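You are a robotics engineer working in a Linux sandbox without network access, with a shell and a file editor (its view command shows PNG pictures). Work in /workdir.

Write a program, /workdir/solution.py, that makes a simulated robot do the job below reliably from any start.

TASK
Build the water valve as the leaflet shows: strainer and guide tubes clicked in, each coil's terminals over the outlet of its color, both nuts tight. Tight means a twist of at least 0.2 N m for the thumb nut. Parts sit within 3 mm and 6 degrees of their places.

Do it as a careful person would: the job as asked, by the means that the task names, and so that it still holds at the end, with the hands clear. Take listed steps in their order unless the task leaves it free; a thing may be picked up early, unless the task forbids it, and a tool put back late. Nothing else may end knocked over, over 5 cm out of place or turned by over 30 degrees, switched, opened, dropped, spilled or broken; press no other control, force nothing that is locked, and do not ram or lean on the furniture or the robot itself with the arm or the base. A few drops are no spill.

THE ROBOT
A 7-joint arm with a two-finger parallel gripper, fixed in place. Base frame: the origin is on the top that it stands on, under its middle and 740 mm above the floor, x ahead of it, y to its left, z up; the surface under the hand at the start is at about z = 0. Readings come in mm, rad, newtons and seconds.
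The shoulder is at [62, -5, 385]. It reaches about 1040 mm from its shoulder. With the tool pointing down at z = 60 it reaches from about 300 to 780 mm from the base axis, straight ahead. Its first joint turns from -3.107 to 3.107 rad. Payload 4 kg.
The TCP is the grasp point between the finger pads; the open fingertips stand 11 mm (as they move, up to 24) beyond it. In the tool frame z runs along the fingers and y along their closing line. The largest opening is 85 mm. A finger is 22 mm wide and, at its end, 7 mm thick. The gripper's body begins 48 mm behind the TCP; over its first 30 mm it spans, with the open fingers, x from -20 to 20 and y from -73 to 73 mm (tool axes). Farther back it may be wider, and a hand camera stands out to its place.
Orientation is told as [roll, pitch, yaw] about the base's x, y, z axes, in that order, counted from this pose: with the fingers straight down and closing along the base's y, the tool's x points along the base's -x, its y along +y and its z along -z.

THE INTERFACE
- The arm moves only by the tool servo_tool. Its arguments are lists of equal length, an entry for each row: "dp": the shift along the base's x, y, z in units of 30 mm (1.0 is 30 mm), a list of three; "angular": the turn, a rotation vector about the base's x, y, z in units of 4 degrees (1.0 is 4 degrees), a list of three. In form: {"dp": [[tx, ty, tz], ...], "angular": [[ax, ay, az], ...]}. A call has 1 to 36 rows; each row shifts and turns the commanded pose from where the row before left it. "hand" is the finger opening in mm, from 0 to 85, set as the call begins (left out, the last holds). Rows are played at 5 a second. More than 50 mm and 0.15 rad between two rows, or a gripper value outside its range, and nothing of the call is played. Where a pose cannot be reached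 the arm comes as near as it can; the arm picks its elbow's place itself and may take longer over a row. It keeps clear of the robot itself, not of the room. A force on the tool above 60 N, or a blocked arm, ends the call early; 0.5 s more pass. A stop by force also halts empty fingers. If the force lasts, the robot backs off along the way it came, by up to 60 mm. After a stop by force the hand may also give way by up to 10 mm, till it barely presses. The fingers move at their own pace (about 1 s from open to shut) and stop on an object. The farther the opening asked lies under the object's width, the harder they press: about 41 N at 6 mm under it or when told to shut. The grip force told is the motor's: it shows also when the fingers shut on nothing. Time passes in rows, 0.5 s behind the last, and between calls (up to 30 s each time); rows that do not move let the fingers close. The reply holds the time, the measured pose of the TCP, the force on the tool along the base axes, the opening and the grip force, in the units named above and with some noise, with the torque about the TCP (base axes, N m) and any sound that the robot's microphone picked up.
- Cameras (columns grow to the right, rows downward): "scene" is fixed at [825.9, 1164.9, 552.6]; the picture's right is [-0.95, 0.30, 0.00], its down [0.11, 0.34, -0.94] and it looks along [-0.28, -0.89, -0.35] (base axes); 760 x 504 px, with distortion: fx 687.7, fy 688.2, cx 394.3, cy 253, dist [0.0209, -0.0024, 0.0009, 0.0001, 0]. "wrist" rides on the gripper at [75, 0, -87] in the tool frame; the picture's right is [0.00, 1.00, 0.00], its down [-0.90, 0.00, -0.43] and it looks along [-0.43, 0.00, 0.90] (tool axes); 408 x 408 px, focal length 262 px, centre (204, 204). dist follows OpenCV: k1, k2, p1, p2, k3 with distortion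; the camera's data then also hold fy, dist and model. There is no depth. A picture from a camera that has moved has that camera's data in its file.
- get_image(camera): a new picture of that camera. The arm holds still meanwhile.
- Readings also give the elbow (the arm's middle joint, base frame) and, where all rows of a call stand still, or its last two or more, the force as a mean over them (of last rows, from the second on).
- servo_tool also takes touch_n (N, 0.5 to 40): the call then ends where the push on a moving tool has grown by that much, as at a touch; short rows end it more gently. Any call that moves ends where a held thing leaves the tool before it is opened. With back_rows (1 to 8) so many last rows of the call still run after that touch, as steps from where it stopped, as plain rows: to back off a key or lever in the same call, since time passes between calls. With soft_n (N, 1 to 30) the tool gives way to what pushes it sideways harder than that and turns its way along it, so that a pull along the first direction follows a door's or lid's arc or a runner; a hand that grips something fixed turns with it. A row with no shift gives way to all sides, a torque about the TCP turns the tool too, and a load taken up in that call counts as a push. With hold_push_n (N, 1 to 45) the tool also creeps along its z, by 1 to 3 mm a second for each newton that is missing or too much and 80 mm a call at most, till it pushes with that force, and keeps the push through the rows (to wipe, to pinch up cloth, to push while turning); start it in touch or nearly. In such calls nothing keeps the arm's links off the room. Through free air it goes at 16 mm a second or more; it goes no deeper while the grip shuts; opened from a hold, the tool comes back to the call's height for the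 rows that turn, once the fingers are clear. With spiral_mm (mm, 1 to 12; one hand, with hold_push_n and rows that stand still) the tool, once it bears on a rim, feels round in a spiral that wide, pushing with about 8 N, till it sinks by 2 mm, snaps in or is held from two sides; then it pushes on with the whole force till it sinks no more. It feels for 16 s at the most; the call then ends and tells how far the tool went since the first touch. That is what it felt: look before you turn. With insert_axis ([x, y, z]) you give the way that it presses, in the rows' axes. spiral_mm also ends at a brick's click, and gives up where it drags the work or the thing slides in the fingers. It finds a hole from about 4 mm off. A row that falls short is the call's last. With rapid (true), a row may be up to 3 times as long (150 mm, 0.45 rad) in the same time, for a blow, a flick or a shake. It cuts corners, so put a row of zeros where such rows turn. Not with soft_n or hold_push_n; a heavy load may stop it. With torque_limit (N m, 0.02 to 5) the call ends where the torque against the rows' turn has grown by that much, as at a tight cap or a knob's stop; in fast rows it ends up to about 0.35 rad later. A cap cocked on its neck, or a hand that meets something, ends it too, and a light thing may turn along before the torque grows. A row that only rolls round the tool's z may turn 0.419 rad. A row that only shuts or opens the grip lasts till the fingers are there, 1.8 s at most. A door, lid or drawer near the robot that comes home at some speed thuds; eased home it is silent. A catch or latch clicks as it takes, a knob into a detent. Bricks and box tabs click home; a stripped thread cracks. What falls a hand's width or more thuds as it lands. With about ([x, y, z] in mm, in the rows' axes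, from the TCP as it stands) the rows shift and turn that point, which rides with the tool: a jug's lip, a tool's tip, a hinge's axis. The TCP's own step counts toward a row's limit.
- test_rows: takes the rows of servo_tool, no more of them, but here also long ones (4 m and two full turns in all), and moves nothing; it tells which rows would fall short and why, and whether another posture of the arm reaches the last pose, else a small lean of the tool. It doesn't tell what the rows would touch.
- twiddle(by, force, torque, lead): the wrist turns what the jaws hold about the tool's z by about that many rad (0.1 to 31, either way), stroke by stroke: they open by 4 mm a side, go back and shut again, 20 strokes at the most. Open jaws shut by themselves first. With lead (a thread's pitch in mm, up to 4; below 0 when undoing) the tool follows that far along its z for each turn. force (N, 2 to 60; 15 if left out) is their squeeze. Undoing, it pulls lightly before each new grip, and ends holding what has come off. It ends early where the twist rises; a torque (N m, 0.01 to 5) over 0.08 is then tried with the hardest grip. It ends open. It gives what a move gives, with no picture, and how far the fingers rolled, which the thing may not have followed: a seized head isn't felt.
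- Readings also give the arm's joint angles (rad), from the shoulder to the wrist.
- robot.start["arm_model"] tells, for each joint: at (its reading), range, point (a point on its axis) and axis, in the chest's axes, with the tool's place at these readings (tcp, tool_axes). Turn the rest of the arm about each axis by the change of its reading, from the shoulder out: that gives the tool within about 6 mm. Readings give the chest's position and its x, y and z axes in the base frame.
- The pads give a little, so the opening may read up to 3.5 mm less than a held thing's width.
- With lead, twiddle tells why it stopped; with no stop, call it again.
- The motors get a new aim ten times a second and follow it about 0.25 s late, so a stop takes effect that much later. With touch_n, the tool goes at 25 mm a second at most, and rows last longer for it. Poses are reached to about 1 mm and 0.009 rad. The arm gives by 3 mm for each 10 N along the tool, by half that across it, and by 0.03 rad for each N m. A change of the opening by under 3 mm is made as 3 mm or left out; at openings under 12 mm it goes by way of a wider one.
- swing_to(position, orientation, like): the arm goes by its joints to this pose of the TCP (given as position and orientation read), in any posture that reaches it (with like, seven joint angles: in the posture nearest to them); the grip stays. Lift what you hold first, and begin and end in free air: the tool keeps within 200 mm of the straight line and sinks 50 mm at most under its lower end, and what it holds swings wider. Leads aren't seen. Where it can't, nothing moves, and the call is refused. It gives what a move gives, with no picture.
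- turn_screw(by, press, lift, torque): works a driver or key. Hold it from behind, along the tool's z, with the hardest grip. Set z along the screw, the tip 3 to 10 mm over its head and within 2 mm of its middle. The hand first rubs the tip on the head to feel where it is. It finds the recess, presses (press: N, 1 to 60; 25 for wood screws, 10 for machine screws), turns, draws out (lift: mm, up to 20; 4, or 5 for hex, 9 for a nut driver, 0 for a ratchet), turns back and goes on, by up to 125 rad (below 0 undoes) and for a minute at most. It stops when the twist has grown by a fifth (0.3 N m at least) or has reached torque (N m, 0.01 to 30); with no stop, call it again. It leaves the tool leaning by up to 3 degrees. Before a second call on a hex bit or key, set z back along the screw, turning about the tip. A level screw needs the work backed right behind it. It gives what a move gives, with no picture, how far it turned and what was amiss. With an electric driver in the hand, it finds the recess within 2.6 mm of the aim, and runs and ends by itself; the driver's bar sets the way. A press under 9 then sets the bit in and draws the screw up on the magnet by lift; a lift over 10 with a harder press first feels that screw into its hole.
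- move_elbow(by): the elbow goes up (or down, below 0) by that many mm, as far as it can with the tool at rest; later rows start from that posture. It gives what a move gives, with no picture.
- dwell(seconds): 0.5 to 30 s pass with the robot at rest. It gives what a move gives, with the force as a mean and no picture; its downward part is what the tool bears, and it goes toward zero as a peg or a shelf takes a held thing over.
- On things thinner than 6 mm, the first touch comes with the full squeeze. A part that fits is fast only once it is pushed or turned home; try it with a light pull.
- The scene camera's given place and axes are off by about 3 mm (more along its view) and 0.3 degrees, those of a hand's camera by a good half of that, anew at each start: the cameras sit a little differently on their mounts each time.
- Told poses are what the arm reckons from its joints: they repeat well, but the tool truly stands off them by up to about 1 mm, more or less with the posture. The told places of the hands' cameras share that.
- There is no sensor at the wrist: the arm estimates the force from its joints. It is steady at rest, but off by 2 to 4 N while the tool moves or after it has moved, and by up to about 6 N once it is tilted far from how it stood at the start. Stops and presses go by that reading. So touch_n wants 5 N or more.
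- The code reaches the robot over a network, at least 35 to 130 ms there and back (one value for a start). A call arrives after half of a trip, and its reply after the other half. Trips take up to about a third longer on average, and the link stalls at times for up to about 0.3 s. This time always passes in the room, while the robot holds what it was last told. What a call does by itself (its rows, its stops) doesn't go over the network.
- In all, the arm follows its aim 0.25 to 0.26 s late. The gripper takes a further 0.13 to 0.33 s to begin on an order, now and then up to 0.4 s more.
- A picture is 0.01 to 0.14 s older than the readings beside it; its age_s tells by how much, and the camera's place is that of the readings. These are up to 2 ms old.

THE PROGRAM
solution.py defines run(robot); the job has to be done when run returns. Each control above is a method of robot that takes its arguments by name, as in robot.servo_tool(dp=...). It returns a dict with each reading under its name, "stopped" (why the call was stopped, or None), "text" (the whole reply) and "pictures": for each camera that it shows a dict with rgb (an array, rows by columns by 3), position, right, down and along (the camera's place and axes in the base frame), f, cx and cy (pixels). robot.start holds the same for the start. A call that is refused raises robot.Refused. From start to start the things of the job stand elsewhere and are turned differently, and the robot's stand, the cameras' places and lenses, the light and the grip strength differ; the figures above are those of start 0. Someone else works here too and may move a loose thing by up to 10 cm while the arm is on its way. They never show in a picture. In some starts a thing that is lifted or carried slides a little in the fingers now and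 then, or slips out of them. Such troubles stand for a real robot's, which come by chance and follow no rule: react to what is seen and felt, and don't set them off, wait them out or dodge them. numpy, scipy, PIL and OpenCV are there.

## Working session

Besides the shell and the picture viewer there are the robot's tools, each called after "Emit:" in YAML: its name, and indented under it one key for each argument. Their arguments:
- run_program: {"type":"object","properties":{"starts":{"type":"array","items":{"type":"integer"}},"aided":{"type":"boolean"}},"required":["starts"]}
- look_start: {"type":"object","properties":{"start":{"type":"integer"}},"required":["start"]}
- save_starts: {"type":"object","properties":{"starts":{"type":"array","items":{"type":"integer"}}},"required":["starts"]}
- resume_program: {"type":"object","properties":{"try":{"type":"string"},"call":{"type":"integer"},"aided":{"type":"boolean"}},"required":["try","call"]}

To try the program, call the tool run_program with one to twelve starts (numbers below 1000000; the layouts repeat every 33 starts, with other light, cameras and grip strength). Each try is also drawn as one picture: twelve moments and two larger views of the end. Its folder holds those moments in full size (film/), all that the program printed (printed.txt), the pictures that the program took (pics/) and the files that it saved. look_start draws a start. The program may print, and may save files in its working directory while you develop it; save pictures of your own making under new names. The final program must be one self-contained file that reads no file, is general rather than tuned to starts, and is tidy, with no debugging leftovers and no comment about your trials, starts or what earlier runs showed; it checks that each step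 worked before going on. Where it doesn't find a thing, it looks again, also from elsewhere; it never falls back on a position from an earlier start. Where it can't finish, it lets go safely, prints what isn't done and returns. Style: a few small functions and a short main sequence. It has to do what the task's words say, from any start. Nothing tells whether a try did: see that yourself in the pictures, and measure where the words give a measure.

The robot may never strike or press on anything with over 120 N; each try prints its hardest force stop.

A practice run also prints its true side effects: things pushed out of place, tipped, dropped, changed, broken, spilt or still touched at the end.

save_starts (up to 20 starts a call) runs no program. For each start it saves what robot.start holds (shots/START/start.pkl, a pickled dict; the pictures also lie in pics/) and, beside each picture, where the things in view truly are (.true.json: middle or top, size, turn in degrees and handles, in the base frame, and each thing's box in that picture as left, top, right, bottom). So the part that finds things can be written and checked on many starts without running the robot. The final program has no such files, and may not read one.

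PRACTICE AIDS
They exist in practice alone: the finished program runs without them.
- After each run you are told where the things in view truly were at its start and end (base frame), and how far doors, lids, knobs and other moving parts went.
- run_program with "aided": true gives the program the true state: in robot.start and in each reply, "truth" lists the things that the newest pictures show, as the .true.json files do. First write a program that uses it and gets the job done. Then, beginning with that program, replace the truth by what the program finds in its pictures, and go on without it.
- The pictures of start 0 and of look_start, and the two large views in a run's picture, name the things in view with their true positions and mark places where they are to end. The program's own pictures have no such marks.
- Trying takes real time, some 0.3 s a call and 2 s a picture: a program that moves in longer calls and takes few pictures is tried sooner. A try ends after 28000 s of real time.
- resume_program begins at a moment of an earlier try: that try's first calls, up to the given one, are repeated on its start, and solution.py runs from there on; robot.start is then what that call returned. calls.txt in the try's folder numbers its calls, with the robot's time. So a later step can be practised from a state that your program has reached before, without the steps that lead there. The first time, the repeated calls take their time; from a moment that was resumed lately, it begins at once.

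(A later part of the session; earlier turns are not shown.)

```bash
cd /workdir; cat src/10_geometry.py src/15_models.py
```

```text
"""Builds the three-way water valve of the leaflet.

Every thing is described by a few rings and boxes. The same shapes are matched to the edges and colours in the
pictures to find the things, and are used to keep the hand clear of them. Lengths are in mm, angles in rad,
and a pose is a 4 x 4 matrix.
"""
import collections
import contextlib
import copy
import functools
import heapq
import itertools

import cv2
import numpy as np
from scipy.spatial.transform import Rotation

# ---------------------------------------------------------------- poses

X, Y, Z = np.eye(3)
inv, norm, rad = np.linalg.inv, np.linalg.norm, np.radians


def unit(v):
    return v / np.maximum(norm(v, axis=-1, keepdims=True), 1e-9)


def wrap(angle):
    return (angle + np.pi) % (2 * np.pi) - np.pi


def shift(x=0.0, y=0.0, z=0.0):
    pose = np.eye(4)
    pose[:3, 3] = x, y, z
    return pose


def turn(rotation_vector):
    pose = np.eye(4)
    pose[:3, :3] = cv2.Rodrigues(np.asarray(rotation_vector, float))[0]
    return pose


def apply(pose, points):
    return np.asarray(points, float) @ pose[:3, :3].T + pose[:3, 3]


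def rotation_between(start, end):
    return Rotation.from_matrix(end[:3, :3] @ start[:3, :3].T).as_rotvec()


def ramp(value, zero, one):
    return np.clip((value - zero) / (one - zero), 0, 1)


def heading(vector):
    return np.arctan2(vector[1], vector[0])


def spread(low, high, step):
    """The middles of equal pieces of an interval, each about `step` long."""
    count = max(1, round((high - low) / step))
    return low + (np.arange(count) + 0.5) * (high - low) / count


# ---------------------------------------------------------------- shapes

class Ring:
    """A tube about the z axis of `pose`; with no bore it is a cylinder."""

    def __init__(self, radius, low, high, paint=None, bore=0.0, pose=np.eye(4), rims="TBt"):
        self.radius, self.low, self.high, self.paint, self.bore = radius, low, high, paint, bore
        self.pose, self.back, self.rims = pose, inv(pose), rims
        self.hull = np.vstack([self.circle(radius, z, max(3, radius / 4))[0] for z in (low, high)])

    def circle(self, radius, z, step):
        angle = spread(0, 2 * np.pi, min(step / radius, 0.8))
        out = np.stack([np.cos(angle), np.sin(angle), 0 * angle], 1)
        return out * radius + Z * z, np.cross(Z, out)

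    def edges(self, eye, step):
        """Points and directions on the rims (T, B: top and bottom; t, b: those of the bore) and the outline."""
        rims = {"T": (self.radius, self.high), "B": (self.radius, self.low),
                "t": (self.bore, self.high), "b": (self.bore, self.low)}
        found = [self.circle(*rims[key], step) for key in self.rims if rims[key][0]]
        away = norm(eye[:2])
        if away > self.radius and self.high - self.low > 3:
            z = spread(self.low, self.high, step)[:, None]
            for angle in heading(eye) + np.arccos(self.radius / away) * np.array([-1, 1]):
                found.append((self.radius * np.array([np.cos(angle), np.sin(angle), 0]) + Z * z, Z + 0 * z))
        return found

    def surface(self, step):
        faces = [(r, z) for r in spread(self.bore, self.radius, step) for z in (self.low, self.high)]
        side = [(self.radius, z) for z in spread(self.low, self.high, step)]
        return np.vstack([self.circle(r, z, step)[0] for r, z in faces + side])

    def distance(self, p):
        gap = np.stack([norm(p[..., :2], axis=-1) - self.radius, np.maximum(self.low - p[..., 2], p[..., 2] - self.high)])
        return norm(np.maximum(gap, 0), axis=0) + np.minimum(gap.max(0), 0)

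    def hides(self, eye, p, skin=0.2):
        ray = eye - p + 1e-9
        ends = (np.array([[self.low + skin], [self.high - skin]]) - p[:, 2]) / ray[:, 2]
        square, middle = (ray[:, :2] ** 2).sum(1), (p[:, :2] * ray[:, :2]).sum(1)
        half = np.sqrt(np.maximum(middle ** 2 - square * ((p[:, :2] ** 2).sum(1) - (self.radius - skin) ** 2), 0))
        enter = np.maximum(np.maximum(ends.min(0), (-middle - half) / square), 0)
        leave = np.minimum(np.minimum(ends.max(0), (-middle + half) / square), 1)
        widest = np.maximum(*(norm(p[:, :2] + ray[:, :2] * t[:, None], axis=1) for t in (enter, leave)))
        return (enter < leave) & (widest > self.bore + skin if self.bore else True)


class Box:
    """A box along the axes of `pose`, with round holes (x, y, radius) in its top."""

    def __init__(self, xs, ys, zs, paint=None, pose=np.eye(4), holes=()):
        self.ends = np.array([xs, ys, zs], float).T
        self.paint, self.pose, self.back, self.holes = paint, pose, inv(pose), holes
        steps = np.array([step for step in itertools.product(np.linspace(0, 1, 7), repeat=3)
                          if np.isin(step, (0, 1)).sum() >= 2])
        self.hull = self.ends[0] + steps * (self.ends[1] - self.ends[0])

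    def edges(self, eye, step):
        found = []
        for axis in range(3):
            run = spread(*self.ends[:, axis], step)
            sides = [[run] if i == axis else self.ends[:, i] for i in range(3)]
            thin = self.ends[1, 2] - self.ends[0, 2] <= 3
            if thin and axis == 2:
                continue
            if thin:
                sides[2] = sides[2][1:]
            for corner in itertools.product(*sides):
                found.append((np.stack(np.broadcast_arrays(*corner), 1), np.tile(np.eye(3)[axis], (len(run), 1))))
        for x, y, radius in self.holes:
            points, directions = Ring(radius, 0, 0).circle(radius, self.ends[1, 2], step)
            found.append((points + (x, y, 0), directions))
        return found

    def surface(self, step):
        runs = [spread(*self.ends[:, i], step) for i in range(3)]
        faces = [np.meshgrid(*[self.ends[:, i] if i == axis else runs[i] for i in range(3)]) for axis in range(3)]
        return np.vstack([np.stack(face, -1).reshape(-1, 3) for face in faces])

    def distance(self, p):
        gap = np.maximum(self.ends[0] - p, p - self.ends[1])
        return norm(np.maximum(gap, 0), axis=-1) + np.minimum(gap.max(-1), 0)

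    def hides(self, eye, p, skin=0.2):
        ends = (self.ends[:, None] + np.array([skin, -skin])[:, None, None] - p) / (eye - p + 1e-9)
        return np.maximum(ends.min(0).max(1), 0) < np.minimum(ends.max(0).min(1), 1)


class Shape:
    """A rigid body of rings and boxes. Its methods work in its own frame."""

    def __init__(self, *pieces, grain=3.0):
        self.pieces = pieces
        self.skin = np.vstack([apply(piece.pose, np.vstack([piece.surface(grain), piece.hull])) for piece in pieces])
        low, high = self.skin.min(0) - 1, self.skin.max(0) + 1
        self.bounds, self.middle = Box(*zip(low, high)), Z * (low + high) / 2
        self.size = norm(self.skin - self.middle, axis=1).max()
        painted = [(piece.paint, apply(piece.pose, piece.surface(grain * 0.6))) for piece in pieces if piece.paint]
        self.paints = [(paint, points[::len(points) // 200 + 1]) for paint, points in painted]

    def gap(self, points, enough=30.0):
        """How far the nearest of the points lies outside, up to `enough`."""
        near = points[self.bounds.distance(points) < enough]
        return min(piece.distance(apply(piece.back, near)).min(initial=enough) for piece in self.pieces) if len(near) else enough

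    def hides(self, eye, points):
        hidden = self.bounds.hides(eye, points)
        if hidden.any():
            both = np.vstack([eye, points[hidden]])
            local = [apply(piece.back, both) for piece in self.pieces]
            hidden[hidden] = np.any([piece.hides(p[0], p[1:]) for piece, p in zip(self.pieces, local)], axis=0)
        return hidden

    def outline(self, eye, step):
        """Points and directions of the edges that the eye sees."""
        found = [(apply(piece.pose, points), directions @ piece.pose[:3, :3].T)
                 for piece in self.pieces for points, directions in piece.edges(apply(piece.back, eye), step)]
        points, directions = (np.vstack(column) for column in zip(*found))
        seen = ~self.hides(eye, points)
        return points[seen], directions[seen]


class Thing:
    """A shape at a pose in the base frame, with its match in the last close picture and the evidence of all."""

    def __init__(self, kind, pose):
        self.kind, self.shape, self.pose = kind, SHAPES[kind], pose
        self.score = self.evidence = 0.0

    @property
    def middle(self):
        return apply(self.pose, self.shape.middle)

    @property
    def skin(self):
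        return apply(self.pose, self.shape.skin)

    @property
    def tilt(self):
        return np.arccos(np.clip(self.pose[2, 2], -1, 1))

    def moved(self, offset, rotation=0 * Z):
        """The thing shifted, and turned about its middle."""
        return Thing(self.kind, shift(*self.middle + offset) @ turn(rotation) @ shift(*-self.middle) @ self.pose)

    def hides(self, eye, points):
        back = inv(self.pose)
        return self.shape.hides(apply(back, eye), apply(back, points))


def clearance(points, things, enough=30.0, table=False):
    """How far the points keep from the things, and if asked from the table, up to `enough`."""
    least = min(enough, points[:, 2].min() + 4) if table else enough
    for thing in things:
        offsets = points - thing.middle
        near = np.einsum("ij,ij->i", offsets, offsets) < (thing.shape.size + enough) ** 2
        if near.any():
            least = min(least, thing.shape.gap(apply(inv(thing.pose), points[near]), enough))
    return least


# ---------------------------------------------------------------- the things

# The valve's frame lies on the table under the middle seat: x runs along the seats, y towards the inlet.
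SEATS = {"blue": -46.0, "green": 0.0, "brown": 46.0}
STUDS = (-84.0, 84.0)
INLET = (0.0, 52.0)


def valve_shape():
    pieces = [Box((-99.5, 99.5), (-49.5, 69.5), (0, 3)), Box((-67.7, 67.7), (-19.7, 19.7), (3, 28)),
              Ring(14, 3, 34, "brass", 9.5, shift(*INLET), "Tt"),
              Ring(7.5, -40, -19, None, 0, shift(0, 0, 15) @ turn(X * rad(90)), "")]
    for colour, x in SEATS.items():
        outlet = shift(x, 0, 15) @ turn(X * rad(90))
        pieces += [Ring(17.6, 28, 35, None, 12.4, shift(x)), Ring(4.4, 28, 30, None, 0, shift(x), "T"),
                   Ring(7, 19, 35, None, 0, outlet, ""), Ring(8.1, 35, 41, colour, 0, outlet)]
    for x in STUDS:
        pieces += [Ring(5.5, 3, 76, None, 0, shift(x), "T"), Ring(2.9, 76, 96, None, 0, shift(x), ""),
                   Box(sorted(np.sign(x) * np.array([99.5, 122])), (-11.7, 11.7), (0, 3))]
    return Shape(*pieces)


def coil_shape(colour):
    """The terminals point along -y."""
    return Shape(Ring(14.6, 0, 14.7, colour, 7.7, rims="Bb"), Ring(15, 14.7, 23.3, None, 7.7, rims="B"),
                 Ring(14.9, 23.3, 27.5, colour, 7.7), Box((-9, 9), (-22.2, -11), (1.5, 11.7), colour),
                 Box((-7.8, -1.2), (-30.3, -22.2), (6, 7)), Box((1.2, 7.8), (-30.3, -22.2), (6, 7)))


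# A part's frame lies under its axis, with z up as it sits in the valve.
SHAPES = {
    "strainer": Shape(Ring(8.5, 0, 14, None, rims="B"), Ring(12.8, 14, 17, "red"), Ring(8.2, 17, 28, "red", 4.7)),
    "diaphragm": Shape(Ring(12, 0, 2, "black"), Ring(7.8, 2, 15, "white", 5.5)),
    "plunger": Shape(Ring(4.75, 0, 2.3, "black", rims="B"), Ring(4.75, 2.3, 32), Ring(3.3, 32, 34, "white", rims="T")),
    "tube": Shape(Ring(11.7, 0, 3.8, "white", 8.5, rims="Bb"), Ring(17, 3.8, 7.5, "white", 8.5, rims="TB"),
                  Ring(11.5, 7.5, 16, "white", rims="T"), Ring(7.2, 16, 49.5)),
    **{colour + " coil": coil_shape(colour) for colour in SEATS},
    "yoke": Shape(Box((-98, 98), (-14.7, 14.7), (0, 2.5), "white",
                      holes=[(x, 0, 8.4) for x in SEATS.values()] + [(x, 0, 3.8) for x in STUDS]),
                  Box((-40, 40), (-14.7, -13), (2.5, 14)), Box((-40, 40), (13, 14.7), (2.5, 14))),
    "nut": Shape(Ring(6, 0, 6.2, "brass", 3.3, rims="Bb"), Ring(12.1, 6.2, 17.2, "brass", 3.3)),
    "valve": valve_shape(),
    "holder": Shape(Box((-90, 90), (-22.5, 22.5), (0, 4.5), "white"), Ring(13, 4.5, 16, None, 9.5, shift(67.5)),
                    *[Ring(9, 4.5, 16, None, 5.5, shift(x)) for x in (-67.5, -22.5, 22.5)]),
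    "leaflet": Shape(Box((-210, 210), (0, 300), (-3, 0), "white", turn(X * rad(62))), grain=20),
    "prop": Shape(Box((-205, 205), (30, 195), (0, 50)), Box((-205, 205), (75, 165), (50, 135)), grain=50),
    "wall": Shape(Box((-1500, 1500), (195, 700), (0, 1000)), grain=250),
    "stand": Shape(Box((-88, 124), (-134, 219), (68, 106)), Ring(108, 0, 68), grain=50),
    "mast": Shape(Ring(58, 100, 1500, pose=shift(-53, 167)), grain=100),
}

DOWN = np.diag([-1.0, 1, -1, 1])
HAND = Shape(Ring(39, -190, -97), Ring(50, -350, -190),
             Box((-58, -35), (-16, 16), (-118, -79)), Box((35, 78), (-48, 48), (-166, -134)),
             Box((60, 95), (-16, 16), (-119, -81)), Box((35, 60), (-6, 6), (-128, -104)), grain=12)


def fingertip(width):
    """How far beyond the TCP the fingers end at this opening."""
    return np.sqrt(57 ** 2 - (width / 2 - 6) ** 2) - 32.8


@functools.cache
def fingers(width):
    """The pads, the links behind them and the palm, in the tool's frame."""
    tip, pad = fingertip(width), width / 2
    spans = [(11, pad, pad + 6.5, tip - 37.5, tip), (11, pad + 6.5, pad + 14, tip - 40, tip - 6),
             (14, pad + 1, pad + 19, tip - 58, tip - 35), (14, pad + 1, pad + 33, tip - 62, tip - 43),
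             (20, pad * 0.6, pad + 16, tip - 75, tip - 53), (14, 30, 62 + pad / 4, -96, tip - 60)]
    return Shape(*[Box((-x, x), sorted((side * inner, side * outer)), (back, front))
                   for x, inner, outer, back, front in spans for side in (-1, 1)],
                 Box((-20, 20), (-42, 42), (-100, -47)), grain=6)


def hand_skin(width):
    return np.vstack([fingers(round(width)).skin, HAND.skin])


# `least` is the match in a picture that speaks for a part. `tilts` are those of its axis at which it can rest, in degrees:
# upright, on its side, and others. Only the first `usual` ones are looked for as long as no such part has fallen.
Part = collections.namedtuple("Part", "count paint least tilts usual")
PARTS = {**{colour + " coil": Part(1, colour, 0.36, (0, 90, 115, 180), 1) for colour in SEATS},
         "strainer": Part(1, "red", 0.36, (0, 110, 73, 180), 2), "nut": Part(2, "brass", 0.36, (0, 90, 45, 180), 1),
         "tube": Part(3, "white", 0.33, (0, 103, 36, 180), 2), "yoke": Part(1, "white", 0.4, (0,), 1),
         "holder": Part(1, "white", 0.45, (0,), 1), "diaphragm": Part(3, "white", 0.5, (0, 30, 108, 180), 1),
         "plunger": Part(3, None, 0.38, (0, 90), 2)}
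CLEAR = 0.45  # a match that leaves no doubt

# Where the pads may take a part: its width there, the stretch of its axis that is so wide, and the height that the
# pads must stay above. A part goes into the valve by its first hold.
Hold = collections.namedtuple("Hold", "width low high above", defaults=[-99])
HOLDS = {**{colour + " coil": [Hold(30, 0, 27.5, 15), Hold(30, 0, 27.5)] for colour in SEATS},
         "strainer": [Hold(16.4, 17, 28, 18.5), Hold(25.6, 14, 17)],
         "diaphragm": [Hold(15.6, 2, 15, 8), Hold(15.6, 2, 15, 3.5), Hold(24, 0, 2)],
         "plunger": [Hold(9.5, 0, 32, 20), Hold(9.5, 0, 32, 26.5), Hold(9.5, 0, 32)],
         "tube": [Hold(14.4, 16, 49.5, 18), Hold(34, 3.8, 7.5)],
         "yoke": [Hold(29.4, 0, 14, 3), Hold(29.4, 0, 14)], "nut": [Hold(24.2, 6.2, 17.2, 4), Hold(24.2, 6.2, 17.2)]}

# The leaflet's steps: each part, its place in the valve's frame, and how far above that it is still clear.
Step = collections.namedtuple("Step", "kind place entry")
STEPS = [Step("strainer", (*INLET, 20.5), 13.5), *[Step("diaphragm", (x, 0, 30.3), 4.7) for x in SEATS.values()],
         *[Step("plunger", (x, 0, 37), 8.5) for x in SEATS.values()],
         *[Step("tube", (x, 0, 32.4), 39) for x in SEATS.values()],
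         *[Step(colour + " coil", (x, 0, 48.3), 34) for colour, x in SEATS.items()],
         Step("yoke", (0, 0, 77), 19), *[Step("nut", (x, 0, 79.5), 16.5) for x in STUDS]]

# A light push leaves these parts so far above their places; they are then pressed or screwed home.
PROUD = {"strainer": 5, "tube": 3, "nut": 6}
TIGHT = 0.35  # N m
```

```bash
cd /workdir; cat src/30_arm.py
```

```text
# ---------------------------------------------------------------- the arm

class Trouble(Exception):
    """Something did not work, and may be tried again."""


class Hopeless(Exception):
    """The job can't be finished."""


def line(start, goal, step=40.0):
    """Poses along a straight line, one row apart."""
    way, rotation = goal[:3, 3] - start[:3, 3], rotation_between(start, goal)
    count = int(max(norm(way) / step, norm(rotation) / 0.13)) + 1
    return [shift(*start[:3, 3] + way * t) @ turn(rotation * t) @ shift(*-start[:3, 3]) @ start
            for t in np.arange(1, count + 1) / count]


def raised(pose, height):
    return shift(z=height) @ pose


def lean_of(tool):
    return np.arccos(np.clip(-tool[2, 2], -1, 1))


class Joints:
    """Foretells what the arm's joints do."""

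    def __init__(self, start):
        model, chest = start["arm_model"], np.array(start["chest position"])
        self.points, self.axes = model["point"] + chest, unit(np.array(model["axis"]))
        self.zero, self.limits = np.array(model["at"]), np.array(model["range"])
        self.tool = shift(*model["tcp"] + chest) @ turn(Rotation.from_matrix(model["tool_axes"]).inv().as_rotvec())
        self.shoulder = np.append(self.points[0, :2], self.points[1, 2])
        self.wrist = apply(inv(self.tool), self.points[5])
        self.barred = []

    def forward(self, angles):
        """The tool's pose, and a point and the axis of each joint."""
        pose, points, axes = np.eye(4), [], []
        for point, axis, angle in zip(self.points, self.axes, angles - self.zero):
            points.append(pose[:3, :3] @ point + pose[:3, 3])
            axes.append(pose[:3, :3] @ axis)
            hinge = turn(axis * angle)
            hinge[:3, 3] = point - hinge[:3, :3] @ point
            pose = pose @ hinge
        return pose @ self.tool, np.array(points), np.array(axes)

    def stretch(self, pose):
        return norm(apply(pose, self.wrist) - self.shoulder)

    def within_reach(self, pose):
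        return 249 < self.stretch(pose) < 726

    def column(self, pose, height):
        """Poses one row apart from this one up to a height, drawn aside where the arm's reach calls for it."""
        poses = []
        for lift in np.linspace(0, height - pose[2, 3], int((height - pose[2, 3]) / 25) + 2)[1:]:
            x, y, z = apply(pose, self.wrist) + Z * lift - self.shoulder
            radius = np.sqrt(np.clip(x * x + y * y, 249 ** 2 - z * z, 726 ** 2 - z * z))
            poses.append(shift(*np.array([x, y]) * (radius / np.hypot(x, y) - 1), lift) @ pose)
        return poses

    def rough(self, pose):
        """A first guess of the joint angles for a pose."""
        bearing = heading(apply(pose, self.wrist) - self.shoulder)
        upright = turn(unit(np.cross(Z, pose[:3, 2])) * lean_of(pose)) @ pose
        return np.array([bearing, 0.7, 0, 1.7, 0, 0.7, wrap(heading(upright[:3, 0]) - bearing)])

    def correct(self, angles, goal, ease=np.ones(7), wish=np.zeros(7)):
        """A step of the joints toward the goal, as like `wish` as may be, and how far off the goal was."""
        pose, points, axes = self.forward(angles)
        slopes = np.hstack([np.cross(axes, pose[:3, 3] - points) / 300, axes])
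        error = np.append((goal[:3, 3] - pose[:3, 3]) / 300, rotation_between(pose, goal))
        eased = slopes * ease[:, None]
        return wish + eased @ np.linalg.solve(slopes.T @ eased + 1e-4 * np.eye(6), error - wish @ slopes), norm(error)

    def posture(self, goal, things):
        """Joint angles for a pose, with the elbow up and swung aside no more than the things call for; or None."""
        angles, twists = self.rough(goal), np.array([0, 0, 1, 0, 1, 0, 0])
        for swivel in np.outer([0, -0.4, -0.8, -1.2, -1.8], np.eye(7)[2]):
            for _ in range(25):
                step, error = self.correct(angles, goal, 9 - 8 * twists, 0.4 * (swivel - angles) * twists)
                angles = wrap(angles + step / max(1, 2 * abs(step).max()))
                if abs(step).max() < 0.003:
                    break
            if error > 0.01 or not self.allows(angles, 0.12):
                break
            if self.link_room(angles, things) > 10:
                return angles
        return None

    def allows(self, angles, margin=0.02):
        margins = np.where(np.arange(7) == 3, 0.005, margin)
        return ((angles > self.limits[:, 0] + margins) & (angles < self.limits[:, 1] - margins)).all()

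    def follow(self, angles, path):
        """The angles after the tool has gone along the path; None if it can't."""
        for goal in path if angles is not None else ():
            for _ in range(3):
                step, error = self.correct(angles, goal)
                angles = angles + step
            if error > 0.01 or not self.allows(angles):
                return None
        return angles

    def link_room(self, angles, things):
        """How far the upper arm and the forearm keep from the things, as far as it matters."""
        shoulder, elbow, wrist = self.forward(angles)[1][[1, 3, 5]]
        return clearance(np.vstack([np.linspace(shoulder, elbow, 12), np.linspace(elbow, wrist, 9)]), things, 80) - 65

    def swings(self, first, last, skin, things, room):
        """The postures at which to halt on the joints' straight way, so that no swing bulges; None if it isn't clear."""
        count = 12 * int(max(abs(last - first) / (0.7, 0.7, 0.7, 0.7, 1.5, 1, 3)) + 1)
        postures, places, least = np.linspace(first, last, count + 1), [], min(0, self.link_room(first, things) - 2)
        for angles in postures:
            pose = self.forward(angles)[0]
            places.append(pose[:3, 3])
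            if clearance(apply(pose, skin), things, table=True) < room or self.link_room(angles, things) < least:
                return None
        for stride in (count, count // 2, count // 3, count // 4):
            legs = [np.array(places[start:start + stride + 1]) for start in range(0, count, stride)]
            if all(norm(np.cross(leg - leg[0], unit(leg[-1] - leg[0])), axis=1).max() < 150
                   and leg[:, 2].min() > leg[[0, -1], 2].min() - 35 for leg in legs):
                return postures[stride::stride]
        return None

    def is_barred(self, goal):
        """Whether the arm has already failed to get to such a pose."""
        return any(norm(goal[:3, 3] - pose[:3, 3]) < 15 and norm(rotation_between(goal, pose)) < 0.15 for pose in self.barred)

    def way_up(self, start, height, skin, things):
        """Rows up to a height, and from there a step aside if something tall stands too near."""
        rise = self.column(start, height) if height > start[2, 3] else []
        up = rise[-1] if rise else start
        if height > 140 and clearance(apply(up, skin), things) < 14:
            steps = filter(self.within_reach, (shift(*offset) @ up for offset in square(20, 20)))
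            rise.append(max(steps, key=lambda pose: clearance(apply(pose, skin), things), default=up))
        return rise

    def plan(self, start, angles, goal, skin, things):
        """A clear way for a hand with this skin: rows up, swings across and rows down. None if there is none."""
        tightest = min(clearance(apply(start, skin), things) - 1, 0)
        for height in () if self.is_barred(goal) else (0, 110, 150, 200, 260, 340):
            rise = self.way_up(start, height, skin, things)
            over, *sink = *self.column(goal, max(height, goal[2, 3] + 10))[::-1], goal
            up = rise[-1] if rise else start
            room = min(clearance(apply(pose, skin), things, 26, table=True) for pose in (up, over)) - 2
            first, last = (self.follow(angles, rise), self.posture(over, things)) if room > 10 else (None, None)
            end = self.follow(last, sink)
            if (first is not None and end is not None and self.link_room(end, things) > 0
                    and all(clearance(apply(pose, skin), things) > tightest for pose in rise)
                    and all(clearance(apply(pose, skin), things) > 0 for pose in sink)):
                halts = self.swings(first, last, skin, things, room)
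                if halts is not None:
                    return Way(rise, [(self.forward(halt)[0], halt) for halt in halts[:-1]] + [(over, last)], sink, end)
        return None

    def glide(self, start, angles, goal, skin, things):
        """A way of gentle rows alone that is no higher than the things under it call for. None if there is none."""
        last = None if self.is_barred(goal) else self.posture(goal, things)
        if last is None:
            return None
        count = int(max(norm(goal[:3, 3] - start[:3, 3]) / 22, abs(last - angles).max() / 0.1)) + 1
        track = [start, *(self.forward(between)[0] for between in np.linspace(angles, last, count + 1)[1:-1]), goal]
        needs = []
        for pose in track:
            points = apply(pose, skin)
            least = max(CARRY_HEIGHT - points[:, 2].min(), 0 if pose is start or pose is goal else -np.inf)
            lifts = (lift for lift in least + np.arange(0, 170, 8) if clearance(points + Z * lift, things, 13) > 12)
            needs.append(pose[2, 3] + next(lifts, np.inf))
            if needs[-1] == np.inf:
                return None
        rows_apart = np.maximum(abs(np.subtract.outer(range(count + 1), range(count + 1))) - 1, 0)
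        heights = (np.array(needs) - 15 * rows_apart).max(1)
        stations = [start, *(raised(pose, height - pose[2, 3]) for pose, height in zip(track, heights)), goal]
        path = [pose for one, other in itertools.pairwise(stations) for pose in line(one, other, 28)]
        end = self.follow(angles, path)
        if end is None or abs(end - last).max() > 0.7 or self.link_room(end, things) < 0:
            return None
        return Way([], [], path, end)


# Rows up, swings to poses with their postures, the remaining rows, and the joint angles at the end.
Way = collections.namedtuple("Way", "rise swings rows angles")
CARRY_HEIGHT = 38  # above all loose parts


class Arm:
    """The robot with its latest readings. `load` is the kind of part that it holds, and the grip."""

    def __init__(self, robot):
        self.robot, self.reading, self.joints = robot, robot.start, Joints(robot.start)
        self.eye = apply(inv(self.pose), robot.start["pictures"]["wrist"]["position"])
        self.offset, self.wood = np.eye(4), None
        self.heard, self.load, self.dropped = "", None, None

    @property
    def pose(self):
        rotation = Rotation.from_euler("xyz", self.reading["orientation"]).as_rotvec()
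        return shift(*self.reading["position"]) @ turn(rotation) @ DOWN

    @property
    def width(self):
        return self.reading["width"]

    @property
    def angles(self):
        return np.array(self.reading["joint angles"])

    @property
    def holds(self):
        return self.reading["finger_force"] > 1.5

    @property
    def held(self):
        kind, grip = self.load
        return Thing(kind, self.pose @ inv(grip.tool))

    def call(self, control, **arguments):
        try:
            self.reading = getattr(self.robot, control)(**arguments)
        except self.robot.Refused as refusal:
            raise Trouble(f"{control} was refused: {refusal}") from refusal
        self.heard += self.reading["text"]
        if self.load and ("left the tool" in self.reading["text"] or not self.holds):
            self.dropped, self.load = self.held, None
            raise Trouble(f"the {self.dropped.kind} slipped out of the fingers")
        return self.reading["stopped"]

    def play(self, path, start=None, **options):
        """Moves through the poses, one to a row, as from `start` or else from where it is. Gives why it was stopped."""
        steps = list(zip([self.pose if start is None else start, *path], path))
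        return self.call("servo_tool", dp=[((b[:3, 3] - a[:3, 3]) / 30).tolist() for a, b in steps],
                         angular=[(rotation_between(a, b) / rad(4)).tolist() for a, b in steps], **options)

    def move(self, goal, **options):
        return self.play(line(self.pose, goal), **options)

    def set_fingers(self, width):
        self.move(self.pose, hand=float(width))

    def press(self, force, **options):
        """Pushes straight down with this force, and takes the push off again."""
        self.play([self.pose] * 6, hold_push_n=force, insert_axis=[0, 0, -1], **options)
        for _ in range(3):
            if self.reading["ft_force"][2] > 6:
                self.move(raised(self.pose, 0.25 * self.reading["ft_force"][2]))

    def expect(self, pose, stopped):
        if stopped or norm(self.pose[:3, 3] - pose[:3, 3]) > 6 or norm(rotation_between(self.pose, pose)) > 0.06:
            raise Trouble(f"the hand did not get where it was sent ({stopped or 'it fell short'})")

    def plan(self, goal, skin, things):
        return self.joints.plan(self.pose, self.angles, goal, skin, things)

    def swing(self, pose, angles, splits=2):
        """Goes by the joints to a pose with this posture, in shorter legs where a long one is refused."""
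        orientation = Rotation.from_matrix((pose @ DOWN)[:3, :3]).as_euler("xyz").tolist()
        try:
            self.expect(pose, self.call("swing_to", position=pose[:3, 3].tolist(), orientation=orientation, like=angles.tolist()))
        except Trouble as trouble:
            if not splits or not isinstance(trouble.__cause__, self.robot.Refused):
                raise
            halfway = (self.angles + angles) / 2
            self.swing(self.joints.forward(halfway)[0], halfway, splits - 1)
            self.swing(pose, angles, splits - 1)

    def travel(self, way, hand=None):
        """Goes the planned way. The fingers narrow to `hand` as it begins, or widen to it as it ends."""
        if way is None:
            raise Trouble("there is no clear way for the hand")
        opening = {"hand": float(hand)} if hand else {}
        narrows = hand and hand < self.width - 3
        if way.rise or narrows:
            rows = way.rise or [self.pose]
            self.expect(rows[-1], self.play(rows, **opening if narrows else {}))
        try:
            for pose, angles in way.swings:
                self.swing(pose, angles)
            for first in range(0, len(way.rows), 36):
                rows = way.rows[first:first + 36]
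                self.expect(rows[-1], self.play(rows, **opening))
        except Trouble:
            self.joints.barred += [] if self.dropped else way.rows[-1:]
            raise

    def rise(self, height):
        if height > self.pose[2, 3]:
            self.play(self.joints.column(self.pose, height))

    def view(self, picture=None):
        view = View(picture or self.robot.get_image(camera="wrist")["pictures"]["wrist"])
        view.pose = view.pose @ self.offset
        view.cover(view.free, fingers(round(self.width)).pieces, self.pose)
        if self.wood is not None:
            view.tell_paints(self.wood)
        return view
```

```bash
cd /workdir; cat src/50_grips.py src/60_survey.py
```

```text
# ---------------------------------------------------------------- planning a move

# In the part's frame, `take` is the tool's pose as the fingers close and `tool` its pose once they hold.
# `rest` is the part's pose over the origin when it is let go.
Grip = collections.namedtuple("Grip", "take tool rest width opening")
Move = collections.namedtuple("Move", "grip way places")
Drag = collections.namedtuple("Drag", "tool pull way")
BACK = 50  # the hand looks at a part from this far before it takes it
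HOVER = 14  # and at the part when it is this far from touching down


def bearings(part, tilt, fitting):
    """Ways to turn the tool to a part that is to be let go with this tilt, each with a cost.

    The tool spins about the part's axis and leans about the closing line. The yoke may also roll into the grip.
    """
    spins = (0, 180) if part.kind == "yoke" or fitting and "coil" in part.kind else range(0, 360, 15)
    leans = range(-30, 31, 5) if fitting else range(-175, 181, 5)
    rolls = (0, -5, 5, -12, 12, -20, 20) if part.kind == "yoke" else (0,)
    for spin, lean, roll in itertools.product(rad(spins), rad(leans), rad(rolls)):
        spun = shift(z=9) @ turn(X * roll) @ shift(z=-9) @ turn(Z * spin)
        taking = part.pose @ spun @ turn(Y * lean) @ DOWN
        if lean_of(taking) < rad(66) and abs(taking[2, 1]) < 0.55:
            rest = resting(part.kind, tilt) @ turn(Z * np.copysign(np.pi / 2, lean)) if tilt else np.eye(4)
            both = np.array([lean_of(taking), lean_of(rest @ turn(Y * lean) @ DOWN)])
            if both[1] < rad(71):
                cost = 1.5 * both.sum() + 2 * both @ both + 6 * abs(taking[2, 1]) + 6 * abs(roll)
                yield (spun, spin, lean, rest), taking, cost


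@functools.cache
def pinch(hold, lean, floors, aside):
    """The leaning tool's pose that has most of the hold between the pads, and the length that it holds.

    The hand stays above the `floors`, each given as the bottom row of a pose of the part over it.
    """
    turned, tip = turn(Y * lean) @ DOWN, fingertip(hold.width)
    skin, pad = apply(turned, hand_skin(hold.width + 10)), apply(turned, fingers(round(hold.width)).pieces[0].hull)
    x, depth, z = (grid.ravel() for grid in np.meshgrid(np.arange(-8, 9, 2), np.arange(0, 10, 1.0),
                                                        np.arange(hold.low - 8, hold.high + 1)))
    origins = Z * z[:, None] - apply(turned, np.stack([x, 0 * x, tip - depth], 1))
    gap = np.min([origins @ up + height + (skin @ up).min() for *up, height in floors], axis=0)
    free = (origins[:, 2] + pad[:, 2].min() > hold.above - 0.01) & (gap > 0.5)
    axis = (Z * spread(hold.low, hold.high, 1)[:, None] - origins[:, None]) @ turned[:3, :3]
    inside = np.minimum(11 - abs(axis[..., 0]), np.minimum(tip - axis[..., 2] + 2, axis[..., 2] - tip + 37))
    held = ramp(inside, 1.5, 4).mean(1) * (hold.high - hold.low) * free
    best = np.argmax(np.minimum(held, 16) - 0.6 * abs(x - aside) - 2 * ramp(gap, 3, 0) - 100 * ~free)
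    return shift(*origins[best]) @ turned, held[best]


def hand_room(tool, width, opening, things):
    """How far the hand keeps from the things, open and shut, as far as it matters."""
    return clearance(apply(tool, np.vstack([hand_skin(opening), fingers(round(width)).skin[:300]])), things, 9)


def room_cost(tool, width, opening, things):
    """The price of little room for the hand; infinite where there is none."""
    room = hand_room(tool, width, opening, things)
    return 4 * ((9 - room) / 6) ** 2 if room > 1.5 else np.inf


def cheapest(options, price):
    """Options in the order of their whole cost. Each comes with a first cost, and `price` adds the rest lazily."""
    queue = [(cost, False, number, option) for number, (option, cost) in enumerate(options)]
    heapq.heapify(queue)
    while queue and queue[0][0] < np.inf:
        cost, priced, number, option = heapq.heappop(queue)
        if priced:
            yield option
        else:
            option, extra = price(option)
            heapq.heappush(queue, (cost + extra, True, number, option))


def way_cost(arm, start, goal):
    """The price of the way from start to goal, and of an awkward posture there."""
    before, after, stretch = arm.joints.rough(start), arm.joints.rough(goal), arm.joints.stretch(goal)
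    return (0.25 * abs(after - before).max() + norm(goal[:3, 2:] - start[:3, 2:], axis=0) @ (0.25, 0.001)
            + 0.1 * abs(after[6]) + ramp(stretch, 330, 250) * lean_of(goal))


def grips(arm, bench, part, tilt, fitting):
    """Grips that have room where the part is, the best first."""
    others, on_floor = bench.besides(part), raised(part.pose, -max(part.skin[:, 2].min(), 0))

    def price(option):
        hold, (spun, spin, lean, rest) = option
        floors = tuple(tuple(pose[2].round(2)) for pose in (on_floor @ spun, rest))
        wanted, priced = min(9, 0.8 * (hold.high - max(hold.low, hold.above))), [(None, np.inf)]
        for aside, extra in itertools.product((0, -6, 6), (18, 8)):
            tool, held = pinch(hold, lean, floors, aside)
            taking = part.pose @ spun @ tool
            if held < 0.5 * wanted or not all(arm.joints.within_reach(taking @ shift(z=-z)) for z in (0, BACK)):
                break
            grip = Grip(spun @ tool, turn(Z * spin) @ tool, rest @ turn(-Z * spin * bool(tilt)), hold.width, hold.width + extra)
            if (part.shape.gap(apply(grip.take, fingers(round(hold.width) + 3).skin)) < 0.2
                    or apply(grip.rest, part.shape.skin)[:, 2].min() < -0.6):
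                break
            room = room_cost(taking, hold.width, hold.width + extra, others)
            priced.append((grip, room + (extra < 18) + abs(aside) / 5 + 4 * max(0, 1 - held / wanted)))
            if room < 1:
                break
        return min(priced, key=lambda entry: entry[1])

    holds = list(enumerate(HOLDS[part.kind][:1 if fitting else None]))
    return cheapest([((hold, bearing), cost + 2 * rank + way_cost(arm, arm.pose, taking))
                     for bearing, taking, cost in bearings(part, tilt, fitting) for rank, hold in holds], price)


def roomy(arm, start, grip, places, things):
    """Of the places (each with a cost) where a part may be let go, those that leave the hand room, the best first."""
    def price(place):
        tool = place @ grip.rest @ grip.tool
        if not all(arm.joints.within_reach(raised(tool, up)) for up in (0, 60)):
            return None, np.inf
        cost = room_cost(tool, grip.width, grip.width + 9, things)
        return place, cost if cost == np.inf else cost + room_cost(tool @ shift(z=-BACK), grip.width, grip.width + 9, things)

    return cheapest([(place, cost + way_cost(arm, start, place @ grip.rest @ grip.tool)) for place, cost in places], price)


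def clear_spots(bench, part):
    """A few clear spots of the table, handy to the part, the valve and the arm, each with a cost."""
    points = apply(bench.valve.pose, square(390, 30)) * (1, 1, 0)
    points = points[bench.within(points, 0.65) & (abs(norm(points, axis=1) - 530) < 170)]
    room = np.array([clearance(point + np.outer([12, 40], Z), bench.besides(part), 90) for point in points])
    costs = (norm(points - part.middle, axis=1) + norm(points - bench.valve.middle, axis=1)
             + abs(norm(points, axis=1) - 540)) / 800 + (90 - room) / 20
    chosen = []
    for index in np.argsort(costs):
        if room[index] > 35 and len(chosen) < 8 and all(norm(points[index] - spot) > 70 for spot, _ in chosen):
            chosen.append((points[index], costs[index]))
    return chosen


def layovers(arm, bench, part, tilt):
    """Places to set a part down with this tilt. One that is left lying must be easy to stand up from there."""
    for spot, cost in clear_spots(bench, part):
        for yaw in range(0, 360, 30):
            place = shift(*spot) @ turn(Z * rad(yaw))
            next_tool = place @ shift(0, -12, 22) @ turn(X * rad(52)) @ turn(Z * rad(-90)) @ DOWN
            if tilt < 60 or (norm(spot - part.middle) > 50 and place[:3, 1] @ unit(spot) > 0.3
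                             and arm.joints.within_reach(next_tool @ shift(z=-BACK))
                             and clearance(apply(next_tool @ shift(z=-12), hand_skin(35)), bench.besides(part)) > 12):
                yield place, cost


def carried(grip, kind):
    """The skin of the hand with the part in it."""
    return np.vstack([hand_skin(grip.width), apply(inv(grip.tool), SHAPES[kind].skin[::4])])


def plan_carry(arm, start, angles, kind, grip, places, height, things):
    """The first of the places that the held part can be brought down on from this height, and the way there."""
    for place in places:
        goal = place @ grip.rest @ grip.tool
        ways = (plan(start, angles, raised(goal, height), carried(grip, kind), things)
                for plan in (arm.joints.glide, arm.joints.plan))
        way = next(filter(None, ways), None)
        leave = [goal, *line(goal, goal @ shift(z=-BACK), 20), *arm.joints.column(goal @ shift(z=-BACK), 220)]
        if (way and arm.joints.follow(way.angles, leave) is not None
                and all(clearance(apply(pose, hand_skin(grip.width + 9)), things) > 1 for pose in leave)):
            return place, way
    return None


def plan_move(arm, bench, part, places, height, tilt=0, fitting=False):
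    """A way to take the part and to bring it down on one of the places from this height; None if there is none."""
    others = bench.besides(part)
    pairs = ((grip, list(itertools.islice(roomy(arm, part.pose @ grip.take, grip, places, others), 6)))
             for grip in itertools.islice(grips(arm, bench, part, tilt, fitting), 200))
    for grip, options in itertools.islice((pair for pair in pairs if pair[1]), 25):
        tool = part.pose @ grip.take
        look = arm.plan(tool @ shift(z=-BACK), hand_skin(grip.opening), bench.things)
        angles = arm.joints.follow(look.angles, line(tool @ shift(z=-BACK), tool)) if look else None
        if angles is not None and plan_carry(arm, tool, angles, part.kind, grip, options, height, others):
            return Move(grip, look, places)
    return None


def plan_fitting(arm, bench, part, step):
    """A move that takes the part straight into the valve, or None."""
    turns = (0,) if "coil" in part.kind else (0, 180) if part.kind == "yoke" else range(0, 360, 15)
    places = [(bench.valve.pose @ shift(*step.place) @ turn(Z * yaw), 0) for yaw in rad(turns)]
    return plan_move(arm, bench, part, places, step.entry + HOVER, fitting=True) if part.tilt < 0.2 else None


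def plan_layover(arm, bench, part):
    """A move that sets the part down on a clear spot, as nearly upright as it can, or None."""
    moves = (plan_move(arm, bench, part, list(layovers(arm, bench, part, tilt)), HOVER, tilt)
             for tilt in PARTS[part.kind].tilts if rad(tilt) < min(part.tilt + 0.3, 2))
    return next(filter(None, moves), None)


def pulls(bench, part):
    """Shifts that slide a part into the open or toward the arm's easy reach, each with a cost."""
    others, skin = bench.besides(part), part.skin[::3] + Z * 1.5
    tightest = min(clearance(skin, others), 0) - 1
    for angle in rad(range(0, 360, 15)):
        way = np.array([np.cos(angle), np.sin(angle), 0])
        for length in range(5, 61, 5):
            if clearance(skin + way * length, others) < tightest:
                break
            if length % 20 == 0:
                end = (part.middle + way * length) * (1, 1, 0)
                room = clearance(end[None] + Z * 35, others, 32) / 5 + clearance(end[None] + Z * 70, others, 70) / 15
                yield way * length, max(abs(norm(end) - 530) - 200, 0) / 15 - room - length / 80


def plan_drag(arm, bench, part):
    """Where to set the shut fingertips on a part that no grip gets at, and how to pull it from there; or None."""
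    others, top = bench.besides(part), part.skin[part.skin[:, 2] > part.skin[:, 2].max() - 1].mean(0)

    def price(option):
        tool, pull = option
        poses = [shift(*pull * t - Z * 2) @ tool for t in np.linspace(0, 1, 7)]
        poses += [pose @ shift(z=-back) for pose in (poses[0], poses[-1]) for back in (15, 30, BACK)]
        cost = 0
        for pose in poses:
            cost = max(cost, room_cost(pose, 0, 0, others) if arm.joints.within_reach(pose) else np.inf)
            if cost == np.inf or apply(pose, hand_skin(0))[:, 2].min() < 1:
                return None, np.inf
        return option, cost

    tips = [(0, 0), (0, -7), (0, 7), (10, 8), (-10, -8), (20, -9), (-20, 9), (40, -10), (-40, 10)]
    tools = [shift(*top) @ turn(Z * rad(spin)) @ turn(Y * rad(lean)) @ DOWN @ shift(-x, 0, -fingertip(0))
             for spin in range(0, 360, 30) for lean, x in tips]
    costs = [3 * lean_of(tool) + norm(np.cross(top - tool[:3, 3], tool[:3, 2])) / 7 + way_cost(arm, arm.pose, tool) for tool in tools]
    options = [((tool, pull), cost + extra) for pull, extra in pulls(bench, part) for tool, cost in zip(tools, costs)]
    for tool, pull in itertools.islice(cheapest(options, price), 20):
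        way = arm.plan(tool @ shift(z=-BACK), hand_skin(30), bench.things)
        if way:
            return Drag(tool, pull, way)
    return None


# ---------------------------------------------------------------- looking round

def overhead(arm, point, height, spin):
    """The tool straight down at a height over a point, spun from where the last joint is at its middle."""
    return shift(*point[:2], height) @ turn(Z * (heading(point - arm.joints.shoulder) + spin + np.pi)) @ DOWN


def go_to_any(arm, poses, things):
    """Takes the empty hand to the first of the poses that it can get to, and opens it wide there."""
    ways = (arm.plan(pose, hand_skin(arm.width), things) for pose in poses
            if arm.joints.within_reach(pose) and clearance(apply(pose, hand_skin(85)), things) > 12)
    arm.travel(next(filter(None, ways), None), hand=85)


def wide_views(arm):
    """Pictures of the whole table: the fixed camera's and the hand's, at first from where it is and then from elsewhere."""
    yield View(arm.robot.start["pictures"]["scene"])
    yield arm.view(arm.robot.start["pictures"]["wrist"])
    for bearing in rad([0, 35, -35, -70, 65]):
        point = arm.joints.shoulder + apply(turn(Z * bearing), X * 370)
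        with contextlib.suppress(Trouble):
            go_to_any(arm, [overhead(arm, point, 350, spin) for spin in (2.6, -2.6)], [Thing("mast", np.eye(4))])
        yield View(arm.robot.get_image(camera="scene")["pictures"]["scene"])
        yield arm.view()


def find_room(arm):
    """The valve and the leaflet, roughly."""
    valve = None
    for view in wide_views(arm):
        valve = find_valve(view) or valve
        leaflet = valve and find_near(Thing("leaflet", valve.pose @ shift(y=195)), view, 160, 4, 24)
        if leaflet:
            return valve, leaflet
    raise Hopeless("the valve and its leaflet were not found")


def set_up(arm):
    """Finds the valve and the leaflet, and learns from the valve how the hand's camera truly sits."""
    valve, leaflet = find_room(arm)
    things, views, fits = Bench(valve, leaflet).things, [], []
    away = valve.middle - arm.joints.shoulder
    over = arm.joints.shoulder + away * max(1, 280 / norm(away[:2]))
    for spin in np.array([2, 0, -2, -1, 1]) * np.sign(arm.angles[6]):
        if len(fits) < 3:
            with contextlib.suppress(Trouble):
                go_to_any(arm, [overhead(arm, over, height, spin) for height in (150, 200)], things)
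                views.append(arm.view())
                fits += filter(None, [find_near(valve, views[-1], 90, 2, 4)])
    if not fits:
        raise Hopeless("the hand's camera does not show the valve")
    middle = fits[0].moved(np.mean([fit.middle for fit in fits], axis=0) - fits[0].middle)
    close, arm.offset = refine(middle, views, slack(10, 10, yaw=3), reaches=(5, 3, 2, 1.5, 1.5, 1.5),
                               mount=slack(2, 2, 2, 0.3, 0.3, 0.3))
    bench = Bench(close, Thing("leaflet", close.pose @ inv(valve.pose) @ leaflet.pose))
    views = [view.at(view.pose @ arm.offset) for view in views]
    table = [bench.cells[(bench.coverage(view) > 0.5) & (bench.floor(bench.cells) == 0)] * (1, 1, 0) for view in views]
    arm.wood = np.median(np.vstack([sample(view.chroma, view.project(points)) for view, points in zip(views, table)]), 0)
    for view in views:
        view.tell_paints(arm.wood)
        bench.take_in(view)
    return bench


def survey(arm, bench, done):
    """Takes pictures where most of the field is still unseen, till `done`, which is told how much the next would show."""
    poses = [overhead(arm, point, 230 if near > 300 else 140, spin)
             for point, near in zip(bench.cells[::5], bench.near[::5]) for spin in np.arange(-2.5, 2.6, 1)]
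    poses = [pose for pose in poses if arm.joints.within_reach(pose)
             and clearance(apply(pose, hand_skin(85)[::5]), bench.assembly + bench.room) > 25]
    view = arm.view()
    bench.take_in(view)
    camera = inv(arm.pose) @ view.pose
    gains = np.array([bench.coverage(view.at(pose @ camera)) for pose in poses])
    for _ in range(16):
        gain = gains @ bench.unseen
        if done(gain.max()):
            return
        best = np.argsort(-gain / [1 + way_cost(arm, arm.pose, pose) for pose in poses])[:60]
        with contextlib.suppress(Trouble):
            go_to_any(arm, [poses[i] for i in best], bench.things)
        bench.take_in(arm.view())


def all_found(bench, gain):
    return gain < 3 or gain < 14 and all(bench.missing(kind, 0.06) <= 0 for kind in PARTS)


def look_down(arm, bench, point):
    """A picture of a point from as nearly straight above as the arm can get."""
    tools = [overhead(arm, point, 0, spin) @ turn(Y * lean) for spin in np.arange(-2.75, 2.8, 0.5) for lean in (0, 0.25, 0.5)]
    tools = sorted((shift(*Z * 180 - apply(tool, arm.eye)) @ tool for tool in tools),
                   key=lambda tool: way_cost(arm, arm.pose, shift(*point) @ tool))
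    slants = [turn(unit(np.cross(Z, point)) * angle) for angle in (0, 0.25, -0.25, 0.5, -0.5, 0.8)]
    go_to_any(arm, [shift(*point) @ slant @ tool for slant in slants for tool in tools], bench.things)
    return arm.view()


def side_views(arm, bench, point):
    """Close pictures of a point of the valve, from one side after another."""
    for spin in np.array([2.4, 0.8, -0.8, -2.4]) * np.sign(arm.angles[6]):
        tools = [overhead(arm, point, height, spin) @ turn(Y * lean) for height in (135, 180) for lean in (0, 0.3, -0.3)]
        with contextlib.suppress(Trouble):
            go_to_any(arm, tools, bench.things)
            yield arm.view()


def relocate(bench, part, view, from_above=False):
    """The part as a close picture shows it, or None where it is not about its place. Headings are told from above."""
    others = bench.besides(part)
    view = view.without([thing for thing in bench.assembly if thing is not part], [part] if part in bench.loose else [])
    yaws = range(0, 360, 4) if from_above else [0] if "coil" in part.kind and part in bench.loose else range(-12, 13, 4)
    guesses = [part.moved(0, Z * yaw) for yaw in rad(yaws if has_heading(part) else [0])]
    guesses = best_shifts(guesses, view, square(9, 1), others)[:2]
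    plays = [(slack(2, 2, 2, 5, 5, 5), 0.06)]
    if part.tilt < 0.02:
        plays.append((slack(2, 2, 0.3, yaw=4 * has_heading(part)), 0))
    fits = [(refine(guess, [view], play, others)[0], doubt) for guess in guesses for play, doubt in plays]
    if part.tilt < 0.02 and part not in bench.assembly:  # what is all but upright stands flat on its ground
        fits = [(fit, doubt) for fit, doubt in fits if not doubt or fit.tilt > 0.1]
    open_minded = from_above if part.kind == "plunger" else part.kind in bench.fallen
    if open_minded:
        firm = [thing for thing in others if thing in bench.assembly or thing.kind == "holder"]
        fits += [(fit, 0.05) for fit in bench.search(view, part.kind, view.project(part.middle))
                 if not any(overlap(fit, thing) for thing in firm)]
        fits += [(refine(fit.moved(0, Z * np.pi), [view], slack(2, 2, yaw=4), others)[0], doubt)
                 for fit, doubt in fits if toppled(fit)]
    gains = {}
    for fit, doubt in fits:
        fit.score = match(fit, view, others)[0]
        gains[fit] = (fit.score - doubt - 0.2) * edge_scores(fit, view, others)[2]
        for earlier in bench.views[-1:] if open_minded and part.kind != "plunger" else ():
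            gains[fit] += max(match(fit, earlier, others, leeway=2)[0] - 0.25, 0) * edge_scores(fit, earlier, others)[2]
    found = max(gains, key=gains.get, default=None)
    return found if found and found.score > 0.7 * PARTS[part.kind].least else None


def find_in_hand(bench, part, tool, view, squash):
    """The held part as the picture shows it. It may have slid or tipped between the pads, and a soft one is squashed."""
    axes, rated, view = tool[:3, :3].T, [], view.without(bench.assembly)
    pinched = inv(part.pose) @ tool @ np.diag([1, squash, 1, 1]) @ inv(tool) @ part.pose
    aside = 1 if part.kind == "plunger" else 5  # between the pads a plunger shows too little to tell more
    slides = np.array([(x, 0, z) for x in np.arange(-aside, aside + 0.1, 0.5) for z in range(-2, 13, 2)])
    for pitch in range(-15, 16, 3):
        guess = Thing(part.kind, part.pose @ pinched).moved(0, axes[1] * rad(pitch))
        scores, _, count = edge_scores(guess, view, bench.things, slides @ axes)
        scores = scores - (abs(slides) @ (0.15, 0, 0.2) + 0.2 * abs(pitch)) / np.sqrt(count + 1)
        rated.append((scores.max(), guess.moved(slides[scores.argmax()] @ axes)))
    play = np.vstack([slack(0.7, 0.3, 0.3, 0.3, 0.7) @ np.kron(np.eye(2), axes),
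                      np.append(0 * Z, part.pose[:3, 2] * (0.1 if "coil" in part.kind else 0.01 * has_heading(part)))])
    found = refine(max(rated, key=lambda pair: pair[0])[1], [view], play, bench.things, (5, 3, 2, 1.5, 1.5))[0]
    found, doubt = Thing(part.kind, found.pose @ inv(pinched)), 0.5 + 4 * (1 - squash)
    return found.moved(-axes[0] * np.clip((found.middle - part.middle) @ axes[0], -doubt, doubt))
```

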